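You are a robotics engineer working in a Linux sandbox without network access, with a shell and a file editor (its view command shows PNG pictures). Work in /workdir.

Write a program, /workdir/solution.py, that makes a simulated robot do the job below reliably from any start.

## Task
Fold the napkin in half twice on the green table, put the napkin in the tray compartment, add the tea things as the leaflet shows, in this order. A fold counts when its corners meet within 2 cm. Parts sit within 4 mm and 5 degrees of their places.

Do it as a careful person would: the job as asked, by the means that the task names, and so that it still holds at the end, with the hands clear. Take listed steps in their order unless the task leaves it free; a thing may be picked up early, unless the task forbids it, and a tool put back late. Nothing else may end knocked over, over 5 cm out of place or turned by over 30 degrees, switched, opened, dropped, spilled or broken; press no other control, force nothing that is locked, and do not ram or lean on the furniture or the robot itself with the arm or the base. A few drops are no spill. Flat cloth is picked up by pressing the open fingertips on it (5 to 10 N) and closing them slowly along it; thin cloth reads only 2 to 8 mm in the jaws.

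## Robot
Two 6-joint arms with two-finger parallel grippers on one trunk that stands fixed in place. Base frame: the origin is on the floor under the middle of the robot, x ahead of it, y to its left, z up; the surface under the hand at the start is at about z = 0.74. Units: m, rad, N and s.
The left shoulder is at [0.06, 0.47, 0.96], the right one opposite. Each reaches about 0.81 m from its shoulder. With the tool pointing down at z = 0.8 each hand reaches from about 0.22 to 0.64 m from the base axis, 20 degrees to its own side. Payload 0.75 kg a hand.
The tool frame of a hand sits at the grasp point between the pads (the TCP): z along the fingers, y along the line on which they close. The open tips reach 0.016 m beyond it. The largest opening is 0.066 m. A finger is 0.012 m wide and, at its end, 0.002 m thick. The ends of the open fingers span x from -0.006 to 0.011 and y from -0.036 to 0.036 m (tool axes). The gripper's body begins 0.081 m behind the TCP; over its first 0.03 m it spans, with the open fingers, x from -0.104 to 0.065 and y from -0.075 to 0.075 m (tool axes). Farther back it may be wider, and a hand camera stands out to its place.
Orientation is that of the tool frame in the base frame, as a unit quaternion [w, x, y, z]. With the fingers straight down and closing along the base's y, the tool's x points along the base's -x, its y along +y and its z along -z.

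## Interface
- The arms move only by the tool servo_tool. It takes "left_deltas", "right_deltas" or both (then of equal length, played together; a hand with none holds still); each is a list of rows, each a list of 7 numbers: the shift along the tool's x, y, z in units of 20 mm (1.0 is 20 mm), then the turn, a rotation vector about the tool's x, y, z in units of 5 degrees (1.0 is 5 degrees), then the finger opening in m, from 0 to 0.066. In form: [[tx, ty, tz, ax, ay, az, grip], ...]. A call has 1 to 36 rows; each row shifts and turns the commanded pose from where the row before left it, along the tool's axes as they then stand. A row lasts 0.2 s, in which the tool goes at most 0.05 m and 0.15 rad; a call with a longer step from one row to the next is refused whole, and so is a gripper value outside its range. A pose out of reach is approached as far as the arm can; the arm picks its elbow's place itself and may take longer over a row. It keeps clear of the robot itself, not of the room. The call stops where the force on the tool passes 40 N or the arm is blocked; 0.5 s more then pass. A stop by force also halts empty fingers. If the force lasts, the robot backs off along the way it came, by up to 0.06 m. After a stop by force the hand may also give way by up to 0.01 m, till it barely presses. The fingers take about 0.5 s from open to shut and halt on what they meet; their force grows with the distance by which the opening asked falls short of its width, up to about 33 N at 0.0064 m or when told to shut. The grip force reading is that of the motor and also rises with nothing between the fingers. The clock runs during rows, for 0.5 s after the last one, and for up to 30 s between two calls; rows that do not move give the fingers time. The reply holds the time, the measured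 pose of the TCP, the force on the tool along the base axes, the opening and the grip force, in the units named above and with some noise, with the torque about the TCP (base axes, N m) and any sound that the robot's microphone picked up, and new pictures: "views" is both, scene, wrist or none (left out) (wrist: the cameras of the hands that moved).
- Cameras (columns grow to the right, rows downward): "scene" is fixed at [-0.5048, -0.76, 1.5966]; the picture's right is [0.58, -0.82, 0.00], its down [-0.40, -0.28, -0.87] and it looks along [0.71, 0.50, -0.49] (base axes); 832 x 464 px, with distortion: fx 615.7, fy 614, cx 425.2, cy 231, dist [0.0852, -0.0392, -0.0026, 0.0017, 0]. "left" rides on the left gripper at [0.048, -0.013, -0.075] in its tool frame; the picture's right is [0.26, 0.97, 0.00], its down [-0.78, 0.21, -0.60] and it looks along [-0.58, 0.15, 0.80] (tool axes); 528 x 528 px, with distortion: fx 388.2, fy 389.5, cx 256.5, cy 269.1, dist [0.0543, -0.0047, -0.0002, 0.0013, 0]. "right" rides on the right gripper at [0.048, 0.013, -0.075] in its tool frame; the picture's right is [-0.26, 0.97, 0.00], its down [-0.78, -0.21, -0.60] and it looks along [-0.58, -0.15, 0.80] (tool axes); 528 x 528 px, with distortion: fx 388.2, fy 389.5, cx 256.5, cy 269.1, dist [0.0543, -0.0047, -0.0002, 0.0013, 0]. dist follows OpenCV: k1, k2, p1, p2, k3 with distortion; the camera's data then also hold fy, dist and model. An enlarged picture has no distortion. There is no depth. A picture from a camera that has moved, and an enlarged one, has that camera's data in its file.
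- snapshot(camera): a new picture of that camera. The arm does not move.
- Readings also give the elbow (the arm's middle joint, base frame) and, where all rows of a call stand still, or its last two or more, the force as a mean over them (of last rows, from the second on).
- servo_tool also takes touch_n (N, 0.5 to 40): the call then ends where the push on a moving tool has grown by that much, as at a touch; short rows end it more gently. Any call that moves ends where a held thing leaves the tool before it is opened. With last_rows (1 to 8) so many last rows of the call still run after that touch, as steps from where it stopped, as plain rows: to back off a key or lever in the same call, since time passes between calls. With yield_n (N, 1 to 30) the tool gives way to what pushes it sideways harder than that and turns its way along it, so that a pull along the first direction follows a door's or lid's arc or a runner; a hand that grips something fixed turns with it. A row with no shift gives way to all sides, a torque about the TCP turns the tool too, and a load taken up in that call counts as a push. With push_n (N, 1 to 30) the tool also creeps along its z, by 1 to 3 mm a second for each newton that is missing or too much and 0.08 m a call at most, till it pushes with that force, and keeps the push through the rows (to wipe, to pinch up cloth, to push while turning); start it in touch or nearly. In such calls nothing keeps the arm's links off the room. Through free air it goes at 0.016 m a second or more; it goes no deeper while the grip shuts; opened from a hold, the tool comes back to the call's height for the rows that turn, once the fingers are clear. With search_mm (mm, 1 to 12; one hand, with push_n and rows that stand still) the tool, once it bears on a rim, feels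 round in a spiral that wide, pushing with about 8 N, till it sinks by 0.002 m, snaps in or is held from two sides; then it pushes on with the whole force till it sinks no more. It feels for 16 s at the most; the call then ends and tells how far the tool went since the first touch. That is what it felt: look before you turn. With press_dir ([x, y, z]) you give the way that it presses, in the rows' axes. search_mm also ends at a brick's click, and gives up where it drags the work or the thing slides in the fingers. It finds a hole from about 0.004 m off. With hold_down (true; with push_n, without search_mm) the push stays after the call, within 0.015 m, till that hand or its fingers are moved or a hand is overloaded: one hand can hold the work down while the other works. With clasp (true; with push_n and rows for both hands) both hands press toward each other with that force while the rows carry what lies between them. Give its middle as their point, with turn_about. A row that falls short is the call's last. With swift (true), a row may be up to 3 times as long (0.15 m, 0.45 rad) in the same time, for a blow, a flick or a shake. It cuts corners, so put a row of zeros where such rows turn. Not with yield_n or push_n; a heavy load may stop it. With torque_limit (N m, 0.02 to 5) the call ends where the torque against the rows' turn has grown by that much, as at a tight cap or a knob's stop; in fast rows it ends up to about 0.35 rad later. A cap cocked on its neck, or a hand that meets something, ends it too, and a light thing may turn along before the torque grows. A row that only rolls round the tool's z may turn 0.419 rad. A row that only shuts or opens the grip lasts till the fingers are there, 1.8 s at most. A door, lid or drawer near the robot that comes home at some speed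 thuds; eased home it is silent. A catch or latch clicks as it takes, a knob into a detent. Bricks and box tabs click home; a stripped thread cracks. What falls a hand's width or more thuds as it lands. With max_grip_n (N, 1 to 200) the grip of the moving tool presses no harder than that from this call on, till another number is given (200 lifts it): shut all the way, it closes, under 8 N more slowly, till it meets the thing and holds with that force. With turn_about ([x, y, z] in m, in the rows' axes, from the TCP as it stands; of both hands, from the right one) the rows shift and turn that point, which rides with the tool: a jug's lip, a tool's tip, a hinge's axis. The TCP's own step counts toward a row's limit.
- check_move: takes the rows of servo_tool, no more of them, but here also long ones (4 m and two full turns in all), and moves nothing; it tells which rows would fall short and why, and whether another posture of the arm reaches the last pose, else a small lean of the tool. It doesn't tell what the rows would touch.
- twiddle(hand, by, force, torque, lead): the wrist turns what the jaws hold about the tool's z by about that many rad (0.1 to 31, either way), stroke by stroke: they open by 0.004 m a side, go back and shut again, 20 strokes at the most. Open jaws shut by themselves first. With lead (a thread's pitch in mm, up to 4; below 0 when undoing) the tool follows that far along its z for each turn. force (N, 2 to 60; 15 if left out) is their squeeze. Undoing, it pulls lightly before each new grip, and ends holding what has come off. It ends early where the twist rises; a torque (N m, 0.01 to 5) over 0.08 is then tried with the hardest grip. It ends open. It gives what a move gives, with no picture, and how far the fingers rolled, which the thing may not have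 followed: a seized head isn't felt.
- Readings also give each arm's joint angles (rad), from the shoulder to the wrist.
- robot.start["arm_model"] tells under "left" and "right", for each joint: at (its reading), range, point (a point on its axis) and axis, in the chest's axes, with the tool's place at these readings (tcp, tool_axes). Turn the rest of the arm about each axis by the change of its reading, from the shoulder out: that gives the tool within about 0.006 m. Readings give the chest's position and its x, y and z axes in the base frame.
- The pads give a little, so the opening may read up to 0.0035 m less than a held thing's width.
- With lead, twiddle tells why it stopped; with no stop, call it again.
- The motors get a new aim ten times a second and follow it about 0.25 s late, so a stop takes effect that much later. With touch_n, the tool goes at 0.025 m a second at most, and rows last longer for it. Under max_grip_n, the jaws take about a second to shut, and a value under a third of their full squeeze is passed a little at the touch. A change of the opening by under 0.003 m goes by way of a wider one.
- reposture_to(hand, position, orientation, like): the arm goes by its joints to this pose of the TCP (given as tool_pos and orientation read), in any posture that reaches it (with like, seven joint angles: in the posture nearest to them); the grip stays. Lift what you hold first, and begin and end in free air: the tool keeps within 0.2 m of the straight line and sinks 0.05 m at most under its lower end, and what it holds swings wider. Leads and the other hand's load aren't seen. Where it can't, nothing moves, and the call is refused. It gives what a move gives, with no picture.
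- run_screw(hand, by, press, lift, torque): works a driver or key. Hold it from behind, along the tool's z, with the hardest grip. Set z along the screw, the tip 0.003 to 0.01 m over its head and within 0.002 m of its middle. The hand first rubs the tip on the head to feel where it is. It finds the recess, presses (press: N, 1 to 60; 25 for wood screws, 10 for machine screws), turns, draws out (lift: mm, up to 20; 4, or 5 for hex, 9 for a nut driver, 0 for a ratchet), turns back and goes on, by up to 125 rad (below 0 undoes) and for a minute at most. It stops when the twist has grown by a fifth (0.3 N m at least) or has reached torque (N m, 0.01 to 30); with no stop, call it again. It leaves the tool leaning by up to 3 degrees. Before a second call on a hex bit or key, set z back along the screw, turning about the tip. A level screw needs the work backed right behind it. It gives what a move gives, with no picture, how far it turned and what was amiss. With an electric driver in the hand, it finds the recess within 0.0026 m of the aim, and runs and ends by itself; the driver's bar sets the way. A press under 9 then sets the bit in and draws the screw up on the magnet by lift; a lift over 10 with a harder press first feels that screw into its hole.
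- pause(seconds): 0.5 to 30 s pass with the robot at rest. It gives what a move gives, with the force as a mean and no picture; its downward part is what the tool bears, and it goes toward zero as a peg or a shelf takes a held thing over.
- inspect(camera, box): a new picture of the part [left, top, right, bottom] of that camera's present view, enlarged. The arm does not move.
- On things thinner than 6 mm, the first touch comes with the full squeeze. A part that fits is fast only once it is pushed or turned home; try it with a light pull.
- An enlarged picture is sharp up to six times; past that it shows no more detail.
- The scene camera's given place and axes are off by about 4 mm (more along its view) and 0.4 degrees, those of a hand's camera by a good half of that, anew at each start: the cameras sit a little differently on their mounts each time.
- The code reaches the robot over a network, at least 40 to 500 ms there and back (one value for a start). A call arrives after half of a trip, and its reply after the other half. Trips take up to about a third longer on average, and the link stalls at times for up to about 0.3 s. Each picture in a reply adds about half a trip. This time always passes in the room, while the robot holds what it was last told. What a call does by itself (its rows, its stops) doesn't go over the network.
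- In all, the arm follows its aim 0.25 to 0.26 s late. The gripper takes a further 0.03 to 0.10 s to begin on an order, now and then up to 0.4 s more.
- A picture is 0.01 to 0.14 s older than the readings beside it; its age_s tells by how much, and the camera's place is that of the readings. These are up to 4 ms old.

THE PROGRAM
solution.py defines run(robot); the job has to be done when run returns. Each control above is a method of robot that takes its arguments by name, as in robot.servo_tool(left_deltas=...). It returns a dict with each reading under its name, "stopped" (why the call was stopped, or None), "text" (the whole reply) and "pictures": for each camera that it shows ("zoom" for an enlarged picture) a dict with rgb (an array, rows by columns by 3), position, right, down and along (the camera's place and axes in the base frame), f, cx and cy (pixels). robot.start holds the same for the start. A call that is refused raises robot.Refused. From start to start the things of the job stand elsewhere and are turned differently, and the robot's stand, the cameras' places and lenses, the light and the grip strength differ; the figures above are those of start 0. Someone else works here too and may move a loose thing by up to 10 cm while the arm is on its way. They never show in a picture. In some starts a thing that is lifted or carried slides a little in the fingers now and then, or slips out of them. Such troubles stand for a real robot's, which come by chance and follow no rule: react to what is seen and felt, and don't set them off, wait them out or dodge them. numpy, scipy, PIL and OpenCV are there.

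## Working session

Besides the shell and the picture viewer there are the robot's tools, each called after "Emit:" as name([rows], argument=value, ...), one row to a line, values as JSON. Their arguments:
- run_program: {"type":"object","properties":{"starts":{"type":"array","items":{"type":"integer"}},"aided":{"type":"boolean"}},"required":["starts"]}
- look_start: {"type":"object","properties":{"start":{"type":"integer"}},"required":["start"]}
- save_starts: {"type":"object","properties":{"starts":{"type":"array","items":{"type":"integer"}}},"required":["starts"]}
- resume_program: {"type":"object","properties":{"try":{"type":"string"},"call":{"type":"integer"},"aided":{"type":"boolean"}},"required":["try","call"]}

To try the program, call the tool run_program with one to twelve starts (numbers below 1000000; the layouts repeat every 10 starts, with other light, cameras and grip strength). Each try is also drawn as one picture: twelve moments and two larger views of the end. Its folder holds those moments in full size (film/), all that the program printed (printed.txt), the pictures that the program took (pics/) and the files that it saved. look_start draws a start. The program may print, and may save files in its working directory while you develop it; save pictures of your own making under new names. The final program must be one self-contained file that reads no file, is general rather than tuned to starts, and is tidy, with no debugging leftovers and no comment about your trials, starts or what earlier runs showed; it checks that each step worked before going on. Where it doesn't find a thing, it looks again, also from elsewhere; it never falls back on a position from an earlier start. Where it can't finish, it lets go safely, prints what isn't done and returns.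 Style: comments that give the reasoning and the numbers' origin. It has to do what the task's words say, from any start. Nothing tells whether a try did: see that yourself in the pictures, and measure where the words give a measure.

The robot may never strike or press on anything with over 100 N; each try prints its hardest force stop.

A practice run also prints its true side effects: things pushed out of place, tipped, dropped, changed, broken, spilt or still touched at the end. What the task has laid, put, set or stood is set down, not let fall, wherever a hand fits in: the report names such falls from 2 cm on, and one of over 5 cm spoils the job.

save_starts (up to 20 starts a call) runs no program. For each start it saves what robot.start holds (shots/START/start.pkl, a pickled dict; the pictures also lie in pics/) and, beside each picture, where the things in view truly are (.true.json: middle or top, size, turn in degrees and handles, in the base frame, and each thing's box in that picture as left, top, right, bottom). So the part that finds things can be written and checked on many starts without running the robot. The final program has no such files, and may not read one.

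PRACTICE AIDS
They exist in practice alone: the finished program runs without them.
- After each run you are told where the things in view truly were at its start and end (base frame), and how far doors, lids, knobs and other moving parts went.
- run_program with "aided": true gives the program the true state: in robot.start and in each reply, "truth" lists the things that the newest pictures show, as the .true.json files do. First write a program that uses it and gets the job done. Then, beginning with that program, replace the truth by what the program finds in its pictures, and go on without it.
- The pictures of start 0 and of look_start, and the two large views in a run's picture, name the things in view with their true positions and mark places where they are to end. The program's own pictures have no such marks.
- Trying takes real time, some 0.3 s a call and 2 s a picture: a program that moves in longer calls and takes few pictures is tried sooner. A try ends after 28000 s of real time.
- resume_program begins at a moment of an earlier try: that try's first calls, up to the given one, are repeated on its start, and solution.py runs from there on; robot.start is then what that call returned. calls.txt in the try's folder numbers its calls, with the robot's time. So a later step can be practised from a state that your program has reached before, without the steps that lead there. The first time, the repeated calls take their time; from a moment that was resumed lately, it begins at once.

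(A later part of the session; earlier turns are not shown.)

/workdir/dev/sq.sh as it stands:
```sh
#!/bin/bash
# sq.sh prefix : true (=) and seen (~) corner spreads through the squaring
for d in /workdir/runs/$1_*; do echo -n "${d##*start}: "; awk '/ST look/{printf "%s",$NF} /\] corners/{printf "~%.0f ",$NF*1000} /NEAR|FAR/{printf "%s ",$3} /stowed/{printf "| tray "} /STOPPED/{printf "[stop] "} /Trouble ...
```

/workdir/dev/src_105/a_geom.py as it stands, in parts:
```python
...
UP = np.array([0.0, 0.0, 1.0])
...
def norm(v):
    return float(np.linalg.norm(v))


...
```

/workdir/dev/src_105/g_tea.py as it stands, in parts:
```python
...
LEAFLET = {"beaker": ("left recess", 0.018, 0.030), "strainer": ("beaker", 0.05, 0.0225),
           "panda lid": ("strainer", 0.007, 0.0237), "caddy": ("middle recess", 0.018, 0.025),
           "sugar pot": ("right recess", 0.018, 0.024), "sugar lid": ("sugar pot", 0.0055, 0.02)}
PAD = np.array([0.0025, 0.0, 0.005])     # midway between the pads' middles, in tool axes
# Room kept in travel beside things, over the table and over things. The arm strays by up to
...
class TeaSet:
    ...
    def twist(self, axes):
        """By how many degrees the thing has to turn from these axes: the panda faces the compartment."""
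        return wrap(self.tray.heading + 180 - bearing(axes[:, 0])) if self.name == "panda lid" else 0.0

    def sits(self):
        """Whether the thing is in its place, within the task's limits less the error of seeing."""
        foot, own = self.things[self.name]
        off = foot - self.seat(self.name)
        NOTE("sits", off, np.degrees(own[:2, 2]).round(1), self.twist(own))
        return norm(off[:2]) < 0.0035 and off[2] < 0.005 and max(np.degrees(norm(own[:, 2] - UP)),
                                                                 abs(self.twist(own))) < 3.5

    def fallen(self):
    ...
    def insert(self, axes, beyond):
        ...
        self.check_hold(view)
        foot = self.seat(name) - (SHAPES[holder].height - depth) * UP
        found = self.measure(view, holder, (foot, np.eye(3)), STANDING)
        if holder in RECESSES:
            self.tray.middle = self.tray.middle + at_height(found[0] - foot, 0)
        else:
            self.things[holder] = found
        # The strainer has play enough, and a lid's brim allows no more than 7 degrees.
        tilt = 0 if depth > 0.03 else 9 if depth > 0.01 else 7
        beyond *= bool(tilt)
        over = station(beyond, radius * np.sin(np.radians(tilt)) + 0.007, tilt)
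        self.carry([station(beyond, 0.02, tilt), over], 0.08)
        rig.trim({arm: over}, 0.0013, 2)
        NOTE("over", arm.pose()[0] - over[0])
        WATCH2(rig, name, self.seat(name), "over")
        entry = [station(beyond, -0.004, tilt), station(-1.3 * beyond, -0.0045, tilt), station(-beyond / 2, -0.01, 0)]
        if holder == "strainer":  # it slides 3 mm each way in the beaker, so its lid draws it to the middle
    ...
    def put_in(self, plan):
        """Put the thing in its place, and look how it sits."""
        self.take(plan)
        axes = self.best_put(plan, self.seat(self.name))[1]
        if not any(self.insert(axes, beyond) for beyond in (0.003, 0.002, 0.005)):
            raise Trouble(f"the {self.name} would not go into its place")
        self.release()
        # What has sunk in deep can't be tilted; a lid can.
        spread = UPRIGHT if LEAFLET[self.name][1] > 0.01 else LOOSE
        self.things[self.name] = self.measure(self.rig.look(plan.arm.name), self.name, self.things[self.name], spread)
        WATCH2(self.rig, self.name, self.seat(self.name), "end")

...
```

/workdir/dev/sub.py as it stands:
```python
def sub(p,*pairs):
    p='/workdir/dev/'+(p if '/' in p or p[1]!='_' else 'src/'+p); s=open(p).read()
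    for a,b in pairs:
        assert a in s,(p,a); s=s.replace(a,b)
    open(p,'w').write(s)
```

```bash
cd /workdir; P=runs/107_start223/pics; python3 dev/mont.py 4 400 $P/{158,178,185,193,195,202,204,212}_right.png; grep -n 'snapshot\|inspect' runs/107_start223/calls.txt | sed -n '38,52p' | cut -d: -f2 | tr '\n' ';'; ls $P/*.png | sed -n '41,55p' | xargs -n1 basename | tr '\n' ' '; sed -n 1,110p dev/src/d_see.py
```

```text
117 240.7 s snapshot;123 251.7 s snapshot;130 264.0 s snapshot;132 267.4 s snapshot;134 271.6 s snapshot;136 276.1 s snapshot;141 288.5 s snapshot;148 303.2 s snapshot;154 314.7 s snapshot;161 328.0 s snapshot;163 330.7 s snapshot;169 341.0 s snapshot;171 347.8 s snapshot;178 362.9 s snapshot;180 365.0 s snapshot;144_right.png 150_right.png 158_right.png 160_left.png 163_left.png 165_left.png 171_left.png 178_right.png 185_right.png 193_right.png 195_right.png 202_right.png 204_right.png 212_right.png 214_left.png 

# ---------------------------------------------------------------- seeing round things
#
# A colour is told by its hue, (log red/green, log blue/green) after white balance on the
# napkin, which shade and exposure hardly change. The hues were measured in pictures.

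HUES = {"grey": (0.0, 0.0), "table": (-0.19, -0.09), "pink": (0.20, 0.06), "gold": (0.13, -0.49),
        "yellow": (0.10, -0.74), "lime": (-0.32, -0.56), "green": (-0.62, -0.24), "wood": (0.27, -0.42)}

# Tones: weights on log red, green and blue whose sum falls on the way out across an outline.
# Glossy things mirror what is round them, so on most outlines any change of colour counts.
GREEN, DARK, ANY = (-0.8, 0.8, 0), (-0.3, -0.3, -0.3), (0, 0, 0)

# How far a rough pose may be off along x, y, z (m) and about them (rad).
STANDING = [0.01, 0.01, 0.001, 1e-4, 1e-4, 1e-4]
UPRIGHT = [0.01, 0.01, 0.01, 1e-4, 1e-4, 1e-4]
LOOSE = [0.004, 0.004, 0.004, 0.06, 0.06, 1e-4]
FALLEN = [0.02, 0.02, 0.004, 0.05, 0.05, 0.3]


def coloured(view, names):
    """1 for the pixels whose nearest hue is one of those named, else 0."""
    if names in ("dark", "bright"):
        dark = view.logs[..., 1] < np.percentile(view.logs[::4, ::4, 1], 70) - 0.6
        return np.float32(dark == (names == "dark"))
    if view.hues is None:
        hue = view.logs[..., ::2] - view.logs[..., 1:2]
        view.hues = np.argmin([((hue - np.float32(h)) ** 2).sum(2) for h in HUES.values()], 0)
    return np.float32([name in names.split() for name in HUES])[view.hues]


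def ring(count):
    angles = 2 * np.pi * (np.arange(count) + 0.5) / count
    return np.c_[np.cos(angles), np.sin(angles), np.zeros(count)]


class Shape:
    """A round thing, given in mm from the middle of its foot.

    drums: (radius or both radii, bottom, top, tone) of its parts; those with a tone show an
    outline. circles: (radius, height, tone) of lines seen from above. patches: (inner and outer
    radius, height, hues) of level rings by which it is recognised standing. grips: the (height,
    width) where the pads hold it, standing and fallen. fallen: its tilt and hues then.
    sure: a share of fitting outline midway between its own and that of things that look alike."""

    def __init__(self, drums, circles, patches=(), grips=((0, 0),), fallen=None, sure=0.55):
        self.drums = [(np.ones(2) * r / 1e3, np.array([a, b]) / 1e3, tone) for r, a, b, tone in drums]
        self.circles = [(r / 1e3, z / 1e3, tone) for r, z, tone in circles]
        self.patches = [(a / 1e3, b / 1e3, z / 1e3, hues) for a, b, z, hues in patches]
        self.grips, self.fallen, self.sure = np.array(grips) / 1e3, fallen, sure
        self.radius, self.height = (max(np.max(part[k]) for part in self.drums + self.circles) for k in (0, 1))

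    def points(self, pose):
        """For each drum, points round both its edges."""
        edges = [np.concatenate([r * ring(16) + z * UP for r, z in zip(*drum[:2])]) for drum in self.drums]
        return pose[0] + np.array(edges) @ pose[1].T

    def hides(self, points, eye, margin):
        """Which points the shape, grown by the margin, hides from the eye; all in its own frame."""
        way = points[:, None] + unit(eye - points)[:, None] * np.geomspace(5e-4, 0.2, 70)[:, None]
        off_axis, z = np.hypot(way[..., 0], way[..., 1]), way[..., 2]
        hidden = np.zeros(len(points), bool)
        for radii, ends, _ in self.drums:
            inside = (off_axis < np.interp(z, ends, radii) + margin) & (z > ends[0] - margin) & (z < ends[1] + margin)
            hidden |= inside.any(1)
        return hidden

    def outline(self, eye):
        """Points of the lines seen from the eye; for each the way along, a way out and the tone."""
        lines, around = [], ring(48)
        for radius, z, tone in self.circles:
            lines.append((radius * around + z * UP, np.cross(UP, around), around, tone))
        for radii, ends, tone in self.drums:
            if tone is None:
                continue
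            # An edge belongs to the outline where either the wall shows or the end, but not both.
            reach = np.polyval(np.polyfit(ends, radii, 1), eye[2])  # the wall's radius, were it at eye level
            facing = around @ eye > reach
            for radius, z, end_shows in zip(radii, ends, (eye[2] < ends[0], eye[2] > ends[1])):
                edge = around[facing != end_shows]
                lines.append((radius * edge + z * UP, np.cross(UP, edge), edge, tone))
            if abs(reach) < norm(eye[:2]):
                heights = np.arange(ends[0] + 0.003, ends[1] - 0.002, 0.004)[:, None]
                for side in (1, -1):
                    out = along(bearing(eye) + side * np.degrees(np.arccos(reach / norm(eye[:2]))))
                    lines.append((np.interp(heights, ends, radii) * out + heights * UP, UP, out, tone))
        columns = np.array([np.concatenate([line[k] + 0 * line[0] for line in lines]) for k in range(4)])
        return columns[:, ~self.hides(columns[0], eye, -0.0004)]


def find_edges(view, pixels, normals, tones, reach):
    """Along each normal, the place within reach (px) where the tone falls most, and by how much."""
    steps = np.arange(-reach - 2, reach + 2.1, 0.5)
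    line = pixels[:, None] + normals[:, None] * steps[:, None]
    logs, clear = view.sample(line, view.logs), view.sample(line, view.clear) > 0.99
    change = logs[:, :-6] - logs[:, 6:] + logs[:, 2:-4] - logs[:, 4:-2]
    size = np.linalg.norm(change - 0.75 * change.mean(2, keepdims=True), axis=2)  # hue counts more than light
    fall = np.where(tones.any(1)[:, None], (change * tones[:, None]).sum(2), size) * clear[:, :-6] * clear[:, 6:]
    # Of two falls that are both plain, the one nearer to the expected place is the likelier.
    best = 1 + (np.tanh(fall / 0.6) * (1 - 0.3 * (steps[3:-3] / reach) ** 2))[:, 1:-1].argmax(1)
    rows = np.arange(len(line))
    for _ in range(3):
        best = np.clip(best + fall[rows[:, None], best[:, None] + [-1, 0, 1]].argmax(1) - 1, 1, fall.shape[1] - 2)
    a, b, c = (fall[rows, best + k] for k in (-1, 0, 1))
    offset = steps[3 + best] + 0.5 * np.clip((c - a) / np.maximum(4 * b - 2 * a - 2 * c, 1e-6), -1, 1)
    return pixels + normals * offset[:, None], b, clear[:, len(steps) // 2 + np.arange(-4, 5)].all(1)


def fit_shape(view, shape, pose, spread, others=(), reach=0.008):
```

View /tmp/a.png

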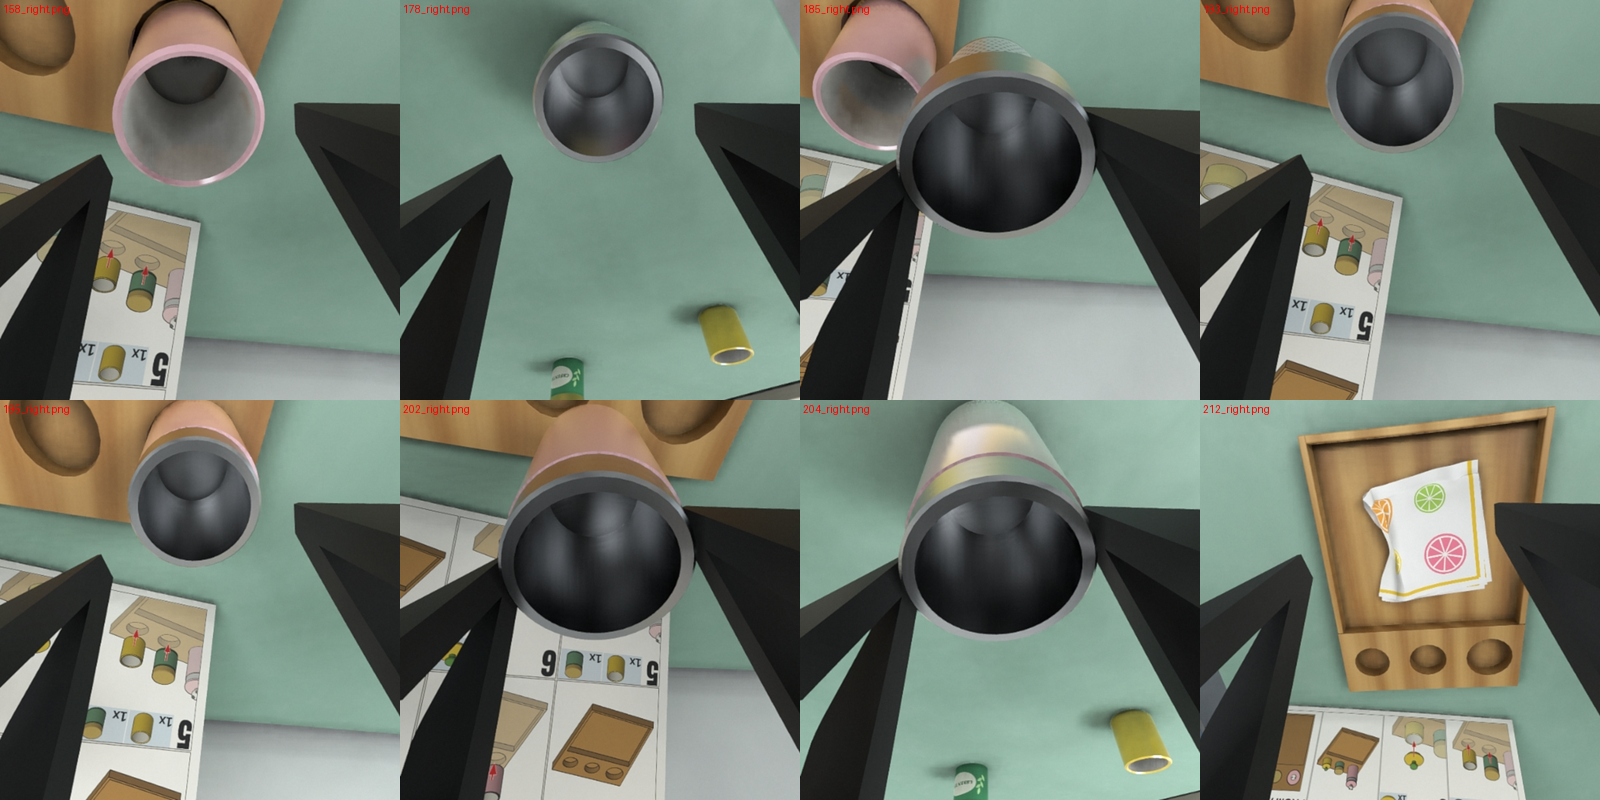

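```bash
cd /workdir; python3 - <<'EOF'
import glob,re,numpy as np,collections
R=collections.defaultdict(list)
for f in sorted(glob.glob('runs/*/log.txt')):
    if int(f[5:8])<50: continue
    L=open(f).read().splitlines()
    for i,l in enumerate(L):
        if '] sits' in l:
            prev=[x for x in L[max(0,i-3):i] if '] measure' in x]
            if prev and any('] in ' in x for x in L[max(0,i-6):i]):
                nm=re.search(r'measure ([a-z ]+) \[',prev[-1]).group(1)
                v=[float(x) for x in re.findall(r'-?\d+\.\d*(?:e-?\d+)?',l.split('sits')[1])]
                R[nm].append((np.hypot(v[0],v[1])*1e3,v[2]*1e3,np.hypot(v[3],v[4]),v[5]))
for k,v in R.items():
    v=np.array(v); print(k,len(v)); 
    for j,n in enumerate(('lat','z','tilt','twist')): print('   ',n,np.percentile(v[:,j],[0,5,50,90,95,100]).round(1))
EOF
for s in 223 229; do grep -n -i 'stop\|force' runs/107_start$s/calls.txt | head; done; sed -n 1,3p runs/107_start229/calls.txt
```

```text
beaker 35
    lat [0.3 0.5 1.9 2.9 3.  4.8]
    z [-1.8 -1.6 -0.3  0.6  0.7  0.8]
    tilt [0.  0.  0.  0.8 1.5 2.1]
    twist [0. 0. 0. 0. 0. 0.]
strainer 32
    lat [0.1 0.3 1.3 2.2 2.6 3.2]
    z [-0.9 -0.8 -0.2  0.6  0.7  1.5]
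    tilt [0.  0.  0.  0.2 0.4 0.6]
    twist [0. 0. 0. 0. 0. 0.]
panda lid 37
    lat [0.5 0.6 1.3 2.2 2.3 2.5]
    z [0.  0.6 1.5 1.8 2.  2.7]
    tilt [0.1 0.2 0.5 0.9 1.  1. ]
    twist [-1.583e+02 -4.140e+01  1.000e-01  4.000e+00  4.450e+01  1.797e+02]
caddy 36
    lat [0.2 0.6 1.4 3.1 4.1 5.3]
    z [-2.3 -2.  -0.6  0.7  1.1  1.1]
    tilt [0.  0.  0.  0.  4.1 4.3]
    twist [0. 0. 0. 0. 0. 0.]
sugar pot 26
    lat [0.2 0.3 1.1 2.3 3.1 5.1]
    z [-1.6 -1.6 -0.2  1.   1.1  1.3]
    tilt [0. 0. 0. 0. 0. 0.]
    twist [0. 0. 0. 0. 0. 0.]
sugar lid 25
    lat [0.3 0.4 1.1 2.2 2.6 3.3]
    z [0.4 0.4 0.9 1.6 1.8 1.9]
    tilt [0.3 0.4 0.8 1.1 1.2 1.3]
    twist [0. 0. 0. 0. 0. 0.]
1 2.6 s servo_tool
2 2.9 s snapshot
3 5.2 s servo_tool
```

View /workdir/runs/107_start229/film.png

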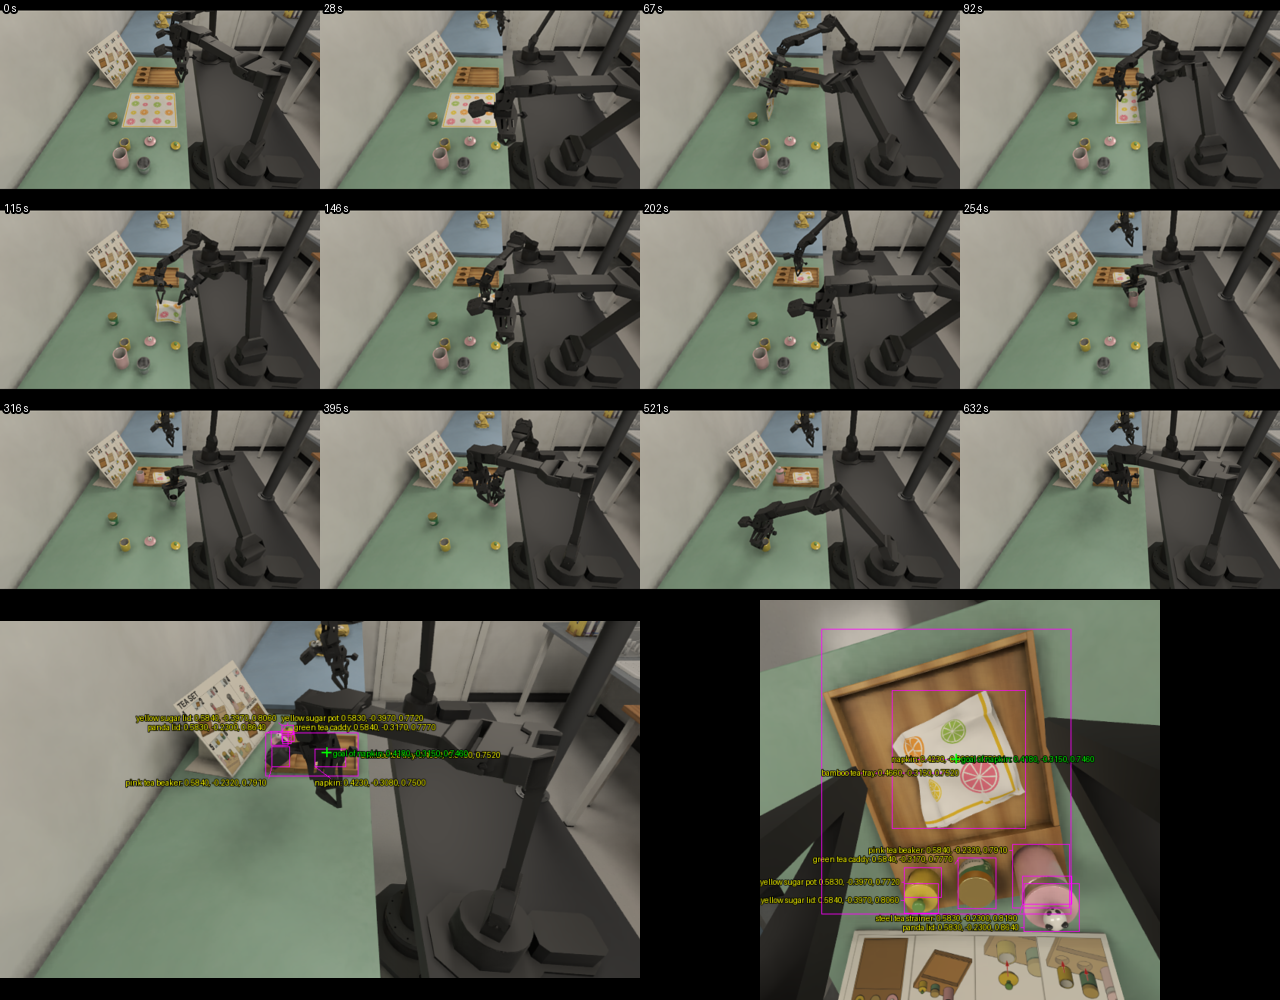

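```bash
cd /workdir/dev; cat > /tmp/s.py <<'EOF'
from sub import sub
sub('g_tea.py',
('''        """Whether the thing is in its place, within the task's limits less the error of seeing."""
''','''        """Whether the thing is in its place, within the task's limits less the error of seeing.

        What has sunk in deep is centred by its holder, which may have been nudged since it was seen."""
'''),
('''        return norm(off[:2]) < 0.0035 and off[2] < 0.005 and max(np.degrees(norm(own[:, 2] - UP)),
                                                                 abs(self.twist(own))) < 3.5
''','''        centred = norm(off[:2]) < (0.009 if self.name in SUNK else 0.0035)
        return centred and off[2] < 0.005 and max(np.degrees(norm(own[:, 2] - UP)), abs(self.twist(own))) < 3.5
'''),
('''PAD = np.array([0.0025''','''SUNK = {name for name, (_, depth, _) in LEAFLET.items() if depth > 0.01}  # all but the lids
PAD = np.array([0.0025'''),
('UPRIGHT if LEAFLET[self.name][1] > 0.01 else','UPRIGHT if self.name in SUNK else'),
('else 9 if depth > 0.01 else 7','else 9 if name in SUNK else 7'))
EOF
PYTHONPATH=. python3 /tmp/s.py; cat e29b.py; cd ..; dev/var.sh dev/e29b.py "dict(pic=0)"; ls runs/107_start229/film | head -30 | tr '\n' ' '; df -h /workdir | tail -1
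```

```text
_add=TeaSet.add
def add(tea,n):
    _add(tea,n); LOG(TRUE(n)); CKPT('n%d'%REC.n,tea.rig,tray=(tea.tray.middle,tea.tray.heading),things=tea.things,done=tea.done,middle=tea.middle)
TeaSet.add=add
def main(robot): _run(robot); CORN('end')
00_0s.png 01_28s.png 02_67s.png 03_92s.png 04_115s.png 05_146s.png 06_202s.png 07_254s.png 08_316s.png 09_395s.png 10_521s.png 11_632s.png /dev/vda        252G   11G   71G  14% /
```

Emit:
run_program(starts=[230,231,232,233,234,235,236,237,238,239,243,248], aided=true)

```text
start 230: the program ran to its end; ended at 543 s after 304 calls; force stops 0; side effects: none; picture: runs/108_start230/film.png
truly, at the start (base frame, m): napkin middle [0.474, 0.04, 0.74], its own corners [[0.306, 0.191, 0.74], [0.323, -0.128, 0.74], [0.642, -0.112, 0.74], [0.625, 0.208, 0.74]], 100% lying open; green table top [0.614, 0.0, 0.74], turned -90.0 degrees; tray compartment top [0.418, -0.315, 0.746], turned -90.0 degrees; pink tea beaker middle [0.648, 0.395, 0.785], turned -105.0 degrees; steel tea strainer middle [0.472, 0.388, 0.773], turned -102.0 degrees; panda lid middle [0.336, 0.433, 0.759], turned -76.0 degrees; green tea caddy middle [0.578, 0.281, 0.771], turned -62.0 degrees; yellow sugar pot middle [0.427, 0.282, 0.766], turned -114.0 degrees; yellow sugar lid middle [0.343, 0.269, 0.755], turned -60.0 degrees; bamboo tea tray middle [0.466, -0.315, 0.752], turned -90.0 degrees
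truly, at the end (base frame, m): napkin middle [0.421, -0.315, 0.749], its own corners [[0.488, -0.232, 0.747], [0.494, -0.24, 0.746], [0.488, -0.238, 0.746], [0.488, -0.244, 0.748]], 20% lying open; green table top [0.614, 0.0, 0.74], turned -90.0 degrees; tray compartment top [0.422, -0.313, 0.746], turned -91.0 degrees; pink tea beaker middle [0.589, -0.232, 0.791], turned 163.0 degrees; steel tea strainer middle [0.588, -0.233, 0.819], turned -179.0 degrees; panda lid middle [0.588, -0.232, 0.864], turned -90.0 degrees; green tea caddy middle [0.588, -0.317, 0.777], turned -124.0 degrees; yellow sugar pot middle [0.587, -0.397, 0.772], turned -160.0 degrees; yellow sugar lid middle [0.586, -0.397, 0.806], turned -136.0 degrees; bamboo tea tray middle [0.47, -0.314, 0.752], turned -91.0 degrees
The napkin is folded and in the tray, and so are the tea things.

start 231: the program ran to its end; ended at 525 s after 277 calls; force stops 0; side effects: none; picture: runs/108_start231/film.png
truly, at the start (base frame, m): napkin middle [0.474, 0.04, 0.74], its own corners [[0.306, 0.191, 0.74], [0.323, -0.128, 0.74], [0.642, -0.111, 0.74], [0.625, 0.208, 0.74]], 100% lying open; green table top [0.614, 0.0, 0.74], turned -90.0 degrees; tray compartment top [0.418, -0.315, 0.746], turned -90.0 degrees; pink tea beaker middle [0.69, 0.318, 0.785], turned -56.0 degrees; steel tea strainer middle [0.537, 0.449, 0.773], turned -92.0 degrees; panda lid middle [0.315, 0.407, 0.759], turned -72.0 degrees; green tea caddy middle [0.692, 0.176, 0.771], turned -94.0 degrees; yellow sugar pot middle [0.556, 0.322, 0.766], turned -77.0 degrees; yellow sugar lid middle [0.475, 0.318, 0.755], turned -106.0 degrees; pink sticker tin middle [0.384, 1.035, 0.748], turned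 -6.0 degrees; yellow crayon pack middle [0.524, 1.03, 0.748], turned 5.0 degrees
truly, at the end (base frame, m): napkin middle [0.41, -0.319, 0.75], its own corners [[0.48, -0.239, 0.747], [0.477, -0.241, 0.747], [0.48, -0.243, 0.746], [0.476, -0.245, 0.748]], 20% lying open; green table top [0.614, 0.0, 0.74], turned -90.0 degrees; tray compartment top [0.417, -0.316, 0.746], turned -90.0 degrees; pink tea beaker middle [0.581, -0.233, 0.791], turned -135.0 degrees; steel tea strainer middle [0.583, -0.233, 0.819], turned 174.0 degrees; panda lid middle [0.584, -0.233, 0.864], turned -90.0 degrees; green tea caddy middle [0.582, -0.317, 0.777], turned -124.0 degrees; yellow sugar pot middle [0.58, -0.397, 0.772], turned -137.0 degrees; yellow sugar lid middle [0.581, -0.398, 0.806], turned 164.0 degrees; bamboo tea tray middle [0.465, -0.315, 0.752], turned -90.0 degrees
The napkin is folded and in the tray, and so are the tea things.

start 232: the program ran to its end; ended at 546 s after 300 calls; force stops 0; side effects: none; picture: runs/108_start232/film.png
truly, at the start (base frame, m): napkin middle [0.474, 0.04, 0.74], its own corners [[0.306, 0.191, 0.74], [0.323, -0.128, 0.74], [0.642, -0.112, 0.74], [0.625, 0.208, 0.74]], 100% lying open; green table top [0.614, 0.0, 0.74], turned -90.0 degrees; tray compartment top [0.418, -0.315, 0.746], turned -90.0 degrees; pink tea beaker middle [0.648, 0.398, 0.785], turned -102.0 degrees; steel tea strainer middle [0.432, 0.388, 0.773], turned -56.0 degrees; panda lid middle [0.322, 0.419, 0.759], turned -69.0 degrees; green tea caddy middle [0.679, 0.177, 0.771], turned -85.0 degrees; yellow sugar pot middle [0.558, 0.32, 0.766], turned -127.0 degrees; yellow sugar lid middle [0.328, 0.297, 0.755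], turned -123.0 degrees; bamboo tea tray middle [0.466, -0.315, 0.752], turned -90.0 degrees
truly, at the end (base frame, m): napkin middle [0.419, -0.306, 0.751], its own corners [[0.473, -0.227, 0.749], [0.48, -0.233, 0.749], [0.48, -0.233, 0.746], [0.472, -0.232, 0.753]], 19% lying open; green table top [0.614, 0.0, 0.74], turned -90.0 degrees; tray compartment top [0.419, -0.315, 0.746], turned -90.0 degrees; pink tea beaker middle [0.585, -0.232, 0.791], turned -176.0 degrees; steel tea strainer middle [0.584, -0.233, 0.819], turned -130.0 degrees; panda lid middle [0.584, -0.233, 0.864], turned -89.0 degrees; green tea caddy middle [0.585, -0.317, 0.777], turned -114.0 degrees; yellow sugar pot middle [0.585, -0.397, 0.772], turned 173.0 degrees; yellow sugar lid middle [0.585, -0.396, 0.806], turned 162.0 degrees; bamboo tea tray middle [0.467, -0.315, 0.752], turned -90.0 degrees
The napkin is folded and in the tray, and so are the tea things.

start 233: the program ran to its end; ended at 528 s after 302 calls; force stops 0; side effects: none; picture: runs/108_start233/film.png
truly, at the start (base frame, m): napkin middle [0.474, 0.04, 0.74], its own corners [[0.306, 0.191, 0.74], [0.323, -0.128, 0.74], [0.642, -0.112, 0.74], [0.625, 0.208, 0.74]], 100% lying open; green table top [0.614, 0.0, 0.74], turned -90.0 degrees; tray compartment top [0.418, -0.315, 0.746], turned -90.0 degrees; pink tea beaker middle [0.556, 0.407, 0.785], turned -96.0 degrees; steel tea strainer middle [0.455, 0.405, 0.773], turned -81.0 degrees; panda lid middle [0.361, 0.439, 0.759], turned -78.0 degrees; green tea caddy middle [0.702, 0.286, 0.771], turned -100.0 degrees; yellow sugar pot middle [0.455, 0.327, 0.766], turned -74.0 degrees; yellow sugar lid middle [0.329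, 0.306, 0.755], turned -61.0 degrees; bamboo tea tray middle [0.466, -0.315, 0.752], turned -90.0 degrees
truly, at the end (base frame, m): napkin middle [0.412, -0.318, 0.75], its own corners [[0.479, -0.233, 0.747], [0.478, -0.243, 0.747], [0.475, -0.241, 0.746], [0.481, -0.242, 0.748]], 20% lying open; green table top [0.614, 0.0, 0.74], turned -90.0 degrees; tray compartment top [0.417, -0.316, 0.746], turned -90.0 degrees; pink tea beaker middle [0.583, -0.233, 0.791], turned -167.0 degrees; steel tea strainer middle [0.582, -0.233, 0.819], turned -155.0 degrees; panda lid middle [0.582, -0.232, 0.864], turned -89.0 degrees; green tea caddy middle [0.582, -0.319, 0.777], turned -143.0 degrees; yellow sugar pot middle [0.582, -0.398, 0.772], turned -134.0 degrees; yellow sugar lid middle [0.583, -0.398, 0.806], turned -136.0 degrees; bamboo tea tray middle [0.465, -0.316, 0.752], turned -90.0 degrees
The napkin is folded and in the tray, and so are the tea things.

start 234: the program ran to its end; ended at 546 s after 305 calls; force stops 0; side effects: none; picture: runs/108_start234/film.png
truly, at the start (base frame, m): napkin middle [0.474, 0.04, 0.74], its own corners [[0.306, 0.191, 0.74], [0.323, -0.128, 0.74], [0.642, -0.112, 0.74], [0.625, 0.208, 0.74]], 100% lying open; green table top [0.614, 0.0, 0.74], turned -90.0 degrees; tray compartment top [0.418, -0.315, 0.746], turned -90.0 degrees; pink tea beaker middle [0.71, 0.292, 0.785], turned -128.0 degrees; steel tea strainer middle [0.466, 0.376, 0.773], turned -95.0 degrees; panda lid middle [0.334, 0.383, 0.759], turned -76.0 degrees; green tea caddy middle [0.618, 0.296, 0.771], turned -114.0 degrees; yellow sugar pot middle [0.498, 0.294, 0.766], turned -117.0 degrees; yellow sugar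 lid middle [0.408, 0.267, 0.755], turned -85.0 degrees; bamboo tea tray middle [0.466, -0.315, 0.752], turned -90.0 degrees; pink sticker tin middle [0.384, 1.035, 0.748], turned -6.0 degrees
truly, at the end (base frame, m): napkin middle [0.419, -0.311, 0.75], its own corners [[0.479, -0.235, 0.747], [0.477, -0.234, 0.747], [0.48, -0.232, 0.746], [0.476, -0.239, 0.75]], 20% lying open; green table top [0.614, 0.0, 0.74], turned -90.0 degrees; tray compartment top [0.418, -0.315, 0.746], turned -90.0 degrees; pink tea beaker middle [0.583, -0.233, 0.791], turned 154.0 degrees; steel tea strainer middle [0.584, -0.234, 0.819], turned -171.0 degrees; panda lid middle [0.583, -0.234, 0.864], turned -90.0 degrees; green tea caddy middle [0.584, -0.317, 0.777], turned -174.0 degrees; yellow sugar pot middle [0.583, -0.397, 0.772], turned -163.0 degrees; yellow sugar lid middle [0.583, -0.396, 0.806], turned -158.0 degrees; bamboo tea tray middle [0.466, -0.315, 0.752], turned -90.0 degrees
The napkin is folded and in the tray, and so are the tea things.

start 235: the program ran to its end; ended at 490 s after 276 calls; force stops 0; side effects: none; picture: runs/108_start235/film.png
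truly, at the start (base frame, m): napkin middle [0.474, 0.04, 0.74], its own corners [[0.306, 0.191, 0.74], [0.323, -0.128, 0.74], [0.642, -0.111, 0.74], [0.625, 0.208, 0.74]], 100% lying open; green table top [0.614, 0.0, 0.74], turned -90.0 degrees; tray compartment top [0.418, -0.315, 0.746], turned -90.0 degrees; pink tea beaker middle [0.688, 0.424, 0.785], turned -65.0 degrees; steel tea strainer middle [0.447, 0.383, 0.773], turned -95.0 degrees; panda lid middle [0.341, 0.453, 0.759], turned -100.0 degrees; green tea caddy middle [0.634, 0.325, 0.771], turned -69.0 degrees; yellow sugar pot middle [0.551, 0.292, 0.766], turned -106.0 degrees; yellow sugar lid middle [0.313, 0.313, 0.755], turned -55.0 degrees; bamboo tea tray middle [0.466, -0.315, 0.752], turned -90.0 degrees
truly, at the end (base frame, m): napkin middle [0.411, -0.315, 0.749], its own corners [[0.481, -0.231, 0.747], [0.479, -0.238, 0.747], [0.479, -0.241, 0.746], [0.475, -0.238, 0.748]], 21% lying open; green table top [0.614, 0.0, 0.74], turned -90.0 degrees; tray compartment top [0.418, -0.315, 0.746], turned -90.0 degrees; pink tea beaker middle [0.584, -0.232, 0.791], turned -155.0 degrees; steel tea strainer middle [0.585, -0.232, 0.819], turned -169.0 degrees; panda lid middle [0.586, -0.231, 0.864], turned -90.0 degrees; green tea caddy middle [0.584, -0.317, 0.777], turned -128.0 degrees; yellow sugar pot middle [0.582, -0.398, 0.772], turned -169.0 degrees; yellow sugar lid middle [0.582, -0.398, 0.806], turned -130.0 degrees; bamboo tea tray middle [0.466, -0.315, 0.752], turned -90.0 degrees
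The napkin is folded and in the tray, and so are the tea things.

start 236: the program ran to its end; ended at 521 s after 276 calls; force stops 0; side effects: none; picture: runs/108_start236/film.png
truly, at the start (base frame, m): napkin middle [0.474, 0.04, 0.74], its own corners [[0.306, 0.191, 0.74], [0.323, -0.128, 0.74], [0.642, -0.112, 0.74], [0.625, 0.208, 0.74]], 100% lying open; green table top [0.614, 0.0, 0.74], turned -90.0 degrees; tray compartment top [0.418, -0.315, 0.746], turned -90.0 degrees; pink tea beaker middle [0.613, 0.382, 0.785], turned -85.0 degrees; steel tea strainer middle [0.499, 0.394, 0.773], turned -53.0 degrees; panda lid middle [0.314, 0.399, 0.759], turned -66.0 degrees; green tea caddy middle [0.637, 0.272, 0.771], turned -109.0 degrees; yellow sugar pot middle [0.549, 0.305, 0.766], turned -92.0 degrees; yellow sugar lid middle [0.319, 0.262, 0.755], turned -98.0 degrees; bamboo tea tray middle [0.466, -0.315, 0.752], turned -90.0 degrees
truly, at the end (base frame, m): napkin middle [0.407, -0.317, 0.751], its own corners [[0.463, -0.229, 0.747], [0.469, -0.239, 0.746], [0.47, -0.241, 0.746], [0.464, -0.236, 0.748]], 20% lying open; green table top [0.614, 0.0, 0.74], turned -90.0 degrees; tray compartment top [0.414, -0.315, 0.746], turned -90.0 degrees; pink tea beaker middle [0.581, -0.233, 0.791], turned -161.0 degrees; steel tea strainer middle [0.581, -0.233, 0.819], turned -127.0 degrees; panda lid middle [0.582, -0.232, 0.864], turned -90.0 degrees; green tea caddy middle [0.58, -0.318, 0.777], turned -169.0 degrees; yellow sugar pot middle [0.577, -0.398, 0.772], turned -151.0 degrees; yellow sugar lid middle [0.577, -0.398, 0.806], turned -157.0 degrees; bamboo tea tray middle [0.462, -0.316, 0.752], turned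 -90.0 degrees
The napkin is folded and in the tray, and so are the tea things.

start 237: the program ran to its end; ended at 583 s after 280 calls; force stops 0; side effects: none; picture: runs/108_start237/film.png
truly, at the start (base frame, m): napkin middle [0.474, 0.04, 0.74], its own corners [[0.306, 0.191, 0.74], [0.323, -0.128, 0.74], [0.642, -0.112, 0.74], [0.625, 0.208, 0.74]], 100% lying open; green table top [0.614, 0.0, 0.74], turned -90.0 degrees; tray compartment top [0.418, -0.315, 0.746], turned -90.0 degrees; pink tea beaker middle [0.653, 0.32, 0.785], turned -66.0 degrees; steel tea strainer middle [0.476, 0.462, 0.773], turned -65.0 degrees; panda lid middle [0.352, 0.458, 0.759], turned -77.0 degrees; green tea caddy middle [0.695, 0.218, 0.771], turned -115.0 degrees; yellow sugar pot middle [0.521, 0.311, 0.766], turned -124.0 degrees; yellow sugar lid middle [0.407, 0.279, 0.755], turned -113.0 degrees; bamboo tea tray middle [0.466, -0.315, 0.752], turned -90.0 degrees
truly, at the end (base frame, m): napkin middle [0.411, -0.314, 0.75], its own corners [[0.47, -0.227, 0.747], [0.477, -0.236, 0.747], [0.476, -0.236, 0.746], [0.469, -0.232, 0.748]], 20% lying open; green table top [0.614, 0.0, 0.74], turned -90.0 degrees; tray compartment top [0.418, -0.316, 0.746], turned -90.0 degrees; pink tea beaker middle [0.584, -0.233, 0.791], turned -141.0 degrees; steel tea strainer middle [0.585, -0.232, 0.819], turned -158.0 degrees; panda lid middle [0.586, -0.231, 0.864], turned -91.0 degrees; green tea caddy middle [0.584, -0.317, 0.777], turned -175.0 degrees; yellow sugar pot middle [0.583, -0.399, 0.772], turned 174.0 degrees; yellow sugar lid middle [0.583, -0.399, 0.806], turned 174.0 degrees; bamboo tea tray middle [0.466, -0.316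, 0.752], turned -90.0 degrees
The napkin is folded and in the tray, and so are the tea things.

start 238: the program ran to its end; ended at 643 s after 295 calls; force stops 0; side effects: none; picture: runs/108_start238/film.png
truly, at the start (base frame, m): napkin middle [0.524, 0.04, 0.74], its own corners [[0.356, 0.191, 0.74], [0.373, -0.128, 0.74], [0.692, -0.112, 0.74], [0.675, 0.208, 0.74]], 100% lying open; green table top [0.664, 0.0, 0.74], turned -90.0 degrees; tray compartment top [0.468, -0.315, 0.746], turned -90.0 degrees; pink tea beaker middle [0.713, 0.334, 0.785], turned -111.0 degrees; steel tea strainer middle [0.618, 0.33, 0.773], turned -75.0 degrees; panda lid middle [0.391, 0.447, 0.759], turned -68.0 degrees; green tea caddy middle [0.643, 0.245, 0.771], turned -85.0 degrees; yellow sugar pot middle [0.53, 0.33, 0.766], turned -115.0 degrees; yellow sugar lid middle [0.438, 0.332, 0.755], turned -86.0 degrees
truly, at the end (base frame, m): napkin middle [0.464, -0.319, 0.749], its own corners [[0.529, -0.234, 0.747], [0.528, -0.237, 0.747], [0.527, -0.237, 0.746], [0.533, -0.244, 0.748]], 21% lying open; green table top [0.664, 0.0, 0.74], turned -90.0 degrees; tray compartment top [0.468, -0.315, 0.746], turned -90.0 degrees; pink tea beaker middle [0.634, -0.232, 0.791], turned 174.0 degrees; steel tea strainer middle [0.632, -0.231, 0.819], turned -143.0 degrees; panda lid middle [0.632, -0.23, 0.864], turned -89.0 degrees; green tea caddy middle [0.633, -0.316, 0.777], turned -115.0 degrees; yellow sugar pot middle [0.634, -0.397, 0.772], turned -175.0 degrees; yellow sugar lid middle [0.634, -0.397, 0.806], turned -161.0 degrees; bamboo tea tray middle [0.516, -0.315, 0.752], turned -90.0 degrees
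The napkin is folded and in the tray, and so are the tea things.

start 239: the program ran to its end; ended at 753 s after 417 calls; force stops 0; side effects: none; picture: runs/108_start239/film.png
truly, at the start (base frame, m): napkin middle [0.474, 0.04, 0.74], its own corners [[0.306, 0.191, 0.74], [0.323, -0.128, 0.74], [0.642, -0.111, 0.74], [0.625, 0.208, 0.74]], 100% lying open; green table top [0.614, 0.0, 0.74], turned -90.0 degrees; tray compartment top [0.418, -0.315, 0.746], turned -90.0 degrees; pink tea beaker middle [0.563, 0.424, 0.785], turned -96.0 degrees; steel tea strainer middle [0.457, 0.449, 0.773], turned -102.0 degrees; panda lid middle [0.45, 0.297, 0.759], turned -70.0 degrees; green tea caddy middle [0.674, 0.174, 0.771], turned -107.0 degrees; yellow sugar pot middle [0.568, 0.339, 0.766], turned -99.0 degrees; yellow sugar lid middle [0.317, 0.316, 0.755], turned -110.0 degrees; bamboo tea tray middle [0.466, -0.315, 0.752], turned -90.0 degrees; pink sticker tin middle [0.384, 1.035, 0.748], turned -6.0 degrees
truly, at the end (base frame, m): napkin middle [0.413, -0.314, 0.753], its own corners [[0.441, -0.235, 0.75], [0.442, -0.236, 0.75], [0.451, -0.238, 0.746], [0.447, -0.246, 0.747]], 14% lying open; green table top [0.614, 0.0, 0.74], turned -90.0 degrees; tray compartment top [0.418, -0.315, 0.746], turned -90.0 degrees; pink tea beaker middle [0.584, -0.233, 0.791], turned 164.0 degrees; steel tea strainer middle [0.586, -0.232, 0.819], turned 164.0 degrees; panda lid middle [0.585, -0.232, 0.864], turned -90.0 degrees; green tea caddy middle [0.583, -0.317, 0.777], turned -151.0 degrees; yellow sugar pot middle [0.584, -0.397, 0.772], turned -151.0 degrees; yellow sugar lid middle [0.585, -0.397, 0.806], turned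 175.0 degrees; bamboo tea tray middle [0.466, -0.315, 0.752], turned -90.0 degrees
The napkin is folded and in the tray, and so are the tea things.

start 243: the program ran to its end; ended at 647 s after 296 calls; force stops 0; side effects: none; picture: runs/108_start243/film.png
truly, at the start (base frame, m): napkin middle [0.474, 0.04, 0.74], its own corners [[0.306, 0.191, 0.74], [0.323, -0.128, 0.74], [0.642, -0.112, 0.74], [0.625, 0.208, 0.74]], 100% lying open; green table top [0.614, 0.0, 0.74], turned -90.0 degrees; tray compartment top [0.418, -0.315, 0.746], turned -90.0 degrees; pink tea beaker middle [0.556, 0.407, 0.785], turned -96.0 degrees; steel tea strainer middle [0.455, 0.405, 0.773], turned -81.0 degrees; panda lid middle [0.361, 0.439, 0.759], turned -78.0 degrees; green tea caddy middle [0.702, 0.286, 0.771], turned -100.0 degrees; yellow sugar pot middle [0.455, 0.327, 0.766], turned -74.0 degrees; yellow sugar lid middle [0.329, 0.306, 0.755], turned -61.0 degrees; bamboo tea tray middle [0.466, -0.315, 0.752], turned -90.0 degrees
truly, at the end (base frame, m): napkin middle [0.407, -0.316, 0.749], its own corners [[0.475, -0.236, 0.747], [0.482, -0.244, 0.747], [0.473, -0.238, 0.746], [0.474, -0.24, 0.748]], 21% lying open; green table top [0.614, 0.0, 0.74], turned -90.0 degrees; tray compartment top [0.416, -0.316, 0.746], turned -90.0 degrees; pink tea beaker middle [0.582, -0.233, 0.791], turned 176.0 degrees; steel tea strainer middle [0.581, -0.234, 0.819], turned -156.0 degrees; panda lid middle [0.581, -0.235, 0.864], turned -91.0 degrees; green tea caddy middle [0.58, -0.318, 0.777], turned -145.0 degrees; yellow sugar pot middle [0.581, -0.398, 0.772], turned -132.0 degrees; yellow sugar lid middle [0.581, -0.398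, 0.806], turned -136.0 degrees; bamboo tea tray middle [0.464, -0.316, 0.752], turned -90.0 degrees
The napkin is folded and in the tray, and so are the tea things.

start 248: the program ran to its end; ended at 900 s after 416 calls; force stops 0; side effects: none; picture: runs/108_start248/film.png
truly, at the start (base frame, m): napkin middle [0.524, 0.04, 0.74], its own corners [[0.356, 0.191, 0.74], [0.373, -0.128, 0.74], [0.692, -0.112, 0.74], [0.675, 0.208, 0.74]], 100% lying open; green table top [0.664, 0.0, 0.74], turned -90.0 degrees; tray compartment top [0.468, -0.315, 0.746], turned -90.0 degrees; pink tea beaker middle [0.713, 0.334, 0.785], turned -111.0 degrees; steel tea strainer middle [0.618, 0.33, 0.773], turned -75.0 degrees; panda lid middle [0.391, 0.447, 0.759], turned -68.0 degrees; green tea caddy middle [0.643, 0.245, 0.771], turned -85.0 degrees; yellow sugar pot middle [0.53, 0.33, 0.766], turned -115.0 degrees; yellow sugar lid middle [0.438, 0.332, 0.755], turned -86.0 degrees; bamboo tea tray middle [0.516, -0.315, 0.752], turned -90.0 degrees
truly, at the end (base frame, m): napkin middle [0.459, -0.319, 0.75], its own corners [[0.522, -0.232, 0.747], [0.522, -0.239, 0.747], [0.523, -0.238, 0.746], [0.527, -0.245, 0.748]], 21% lying open; green table top [0.664, 0.0, 0.74], turned -90.0 degrees; tray compartment top [0.469, -0.315, 0.746], turned -90.0 degrees; pink tea beaker middle [0.636, -0.232, 0.791], turned 174.0 degrees; steel tea strainer middle [0.634, -0.232, 0.819], turned -149.0 degrees; panda lid middle [0.633, -0.231, 0.864], turned -89.0 degrees; green tea caddy middle [0.635, -0.317, 0.777], turned 90.0 degrees; yellow sugar pot middle [0.635, -0.399, 0.772], turned -173.0 degrees; yellow sugar lid middle [0.636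, -0.399, 0.806], turned -160.0 degrees; bamboo tea tray middle [0.517, -0.315, 0.752], turned -90.0 degrees
The napkin is folded and in the tray, and so are the tea things.
```

```bash
cd /workdir; dev/sq.sh 108; grep -E 'TROUBLE|STOPPED|SOUND' runs/108_*/log.txt | sed 's/runs.108_start//; s/.log.txt//' | cut -c1-130
```

```text
230: =11~2 | tray =12~1 =12~12 
231: =8~2 | tray =6~0 =6~2 
232: =21~24 =9~12 | tray =13~2 =13~16 =10~11 
233: =8~2 | tray =9~15 =9~2 
234: =17~18 =10~12 [stop] | tray =14~1 =14~16 =9~2 
235: =9~1 | tray =10~1 =10~2 
236: =16~11 | tray =13~2 =13~13 
237: =10~12 [stop] | tray =10~1 =10~12 
238: =8~2 | tray =10~2 =10~1 
239: =55~37 =45~40 =17~16 =11~10 | tray =12~2 =12~13 [stop] 
243: =11~8 | tray =11~2 =11~12 
248: =10~2 | tray =14~1 =14~14 [stop] 
230:[117 219s] TROUBLE the beaker was not where it had been seen
233:[113 201s] TROUBLE the beaker was not where it had been seen
234:[100 177s] STOPPED stopped in row 5 (right hand): the held thing left the tool; the commanded pose is now the measured one
237:[84 170s] STOPPED stopped in row 5 (right hand): the held thing left the tool; the commanded pose is now the measured one
238:[104 232s] TROUBLE the beaker was not where it had been seen
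239:[254 468s] STOPPED stopped in row 9 (right hand): the held thing left the tool; the commanded pose is now the measured one
239:[254 468s] TROUBLE the panda lid slipped from the hand
243:[105 233s] TROUBLE the beaker was not where it had been seen
248:[178 373s] TROUBLE the panda lid was not where it had been seen
248:[223 460s] STOPPED stopped in row 6 (right hand): the held thing left the tool; the commanded pose is now the measured one
248:[223 460s] TROUBLE the caddy slipped from the hand
248:[251 532s] TROUBLE the caddy was not where it had been seen
248:[274 581s] TROUBLE the caddy was not found
248:[297 636s] TROUBLE the caddy was not found
```

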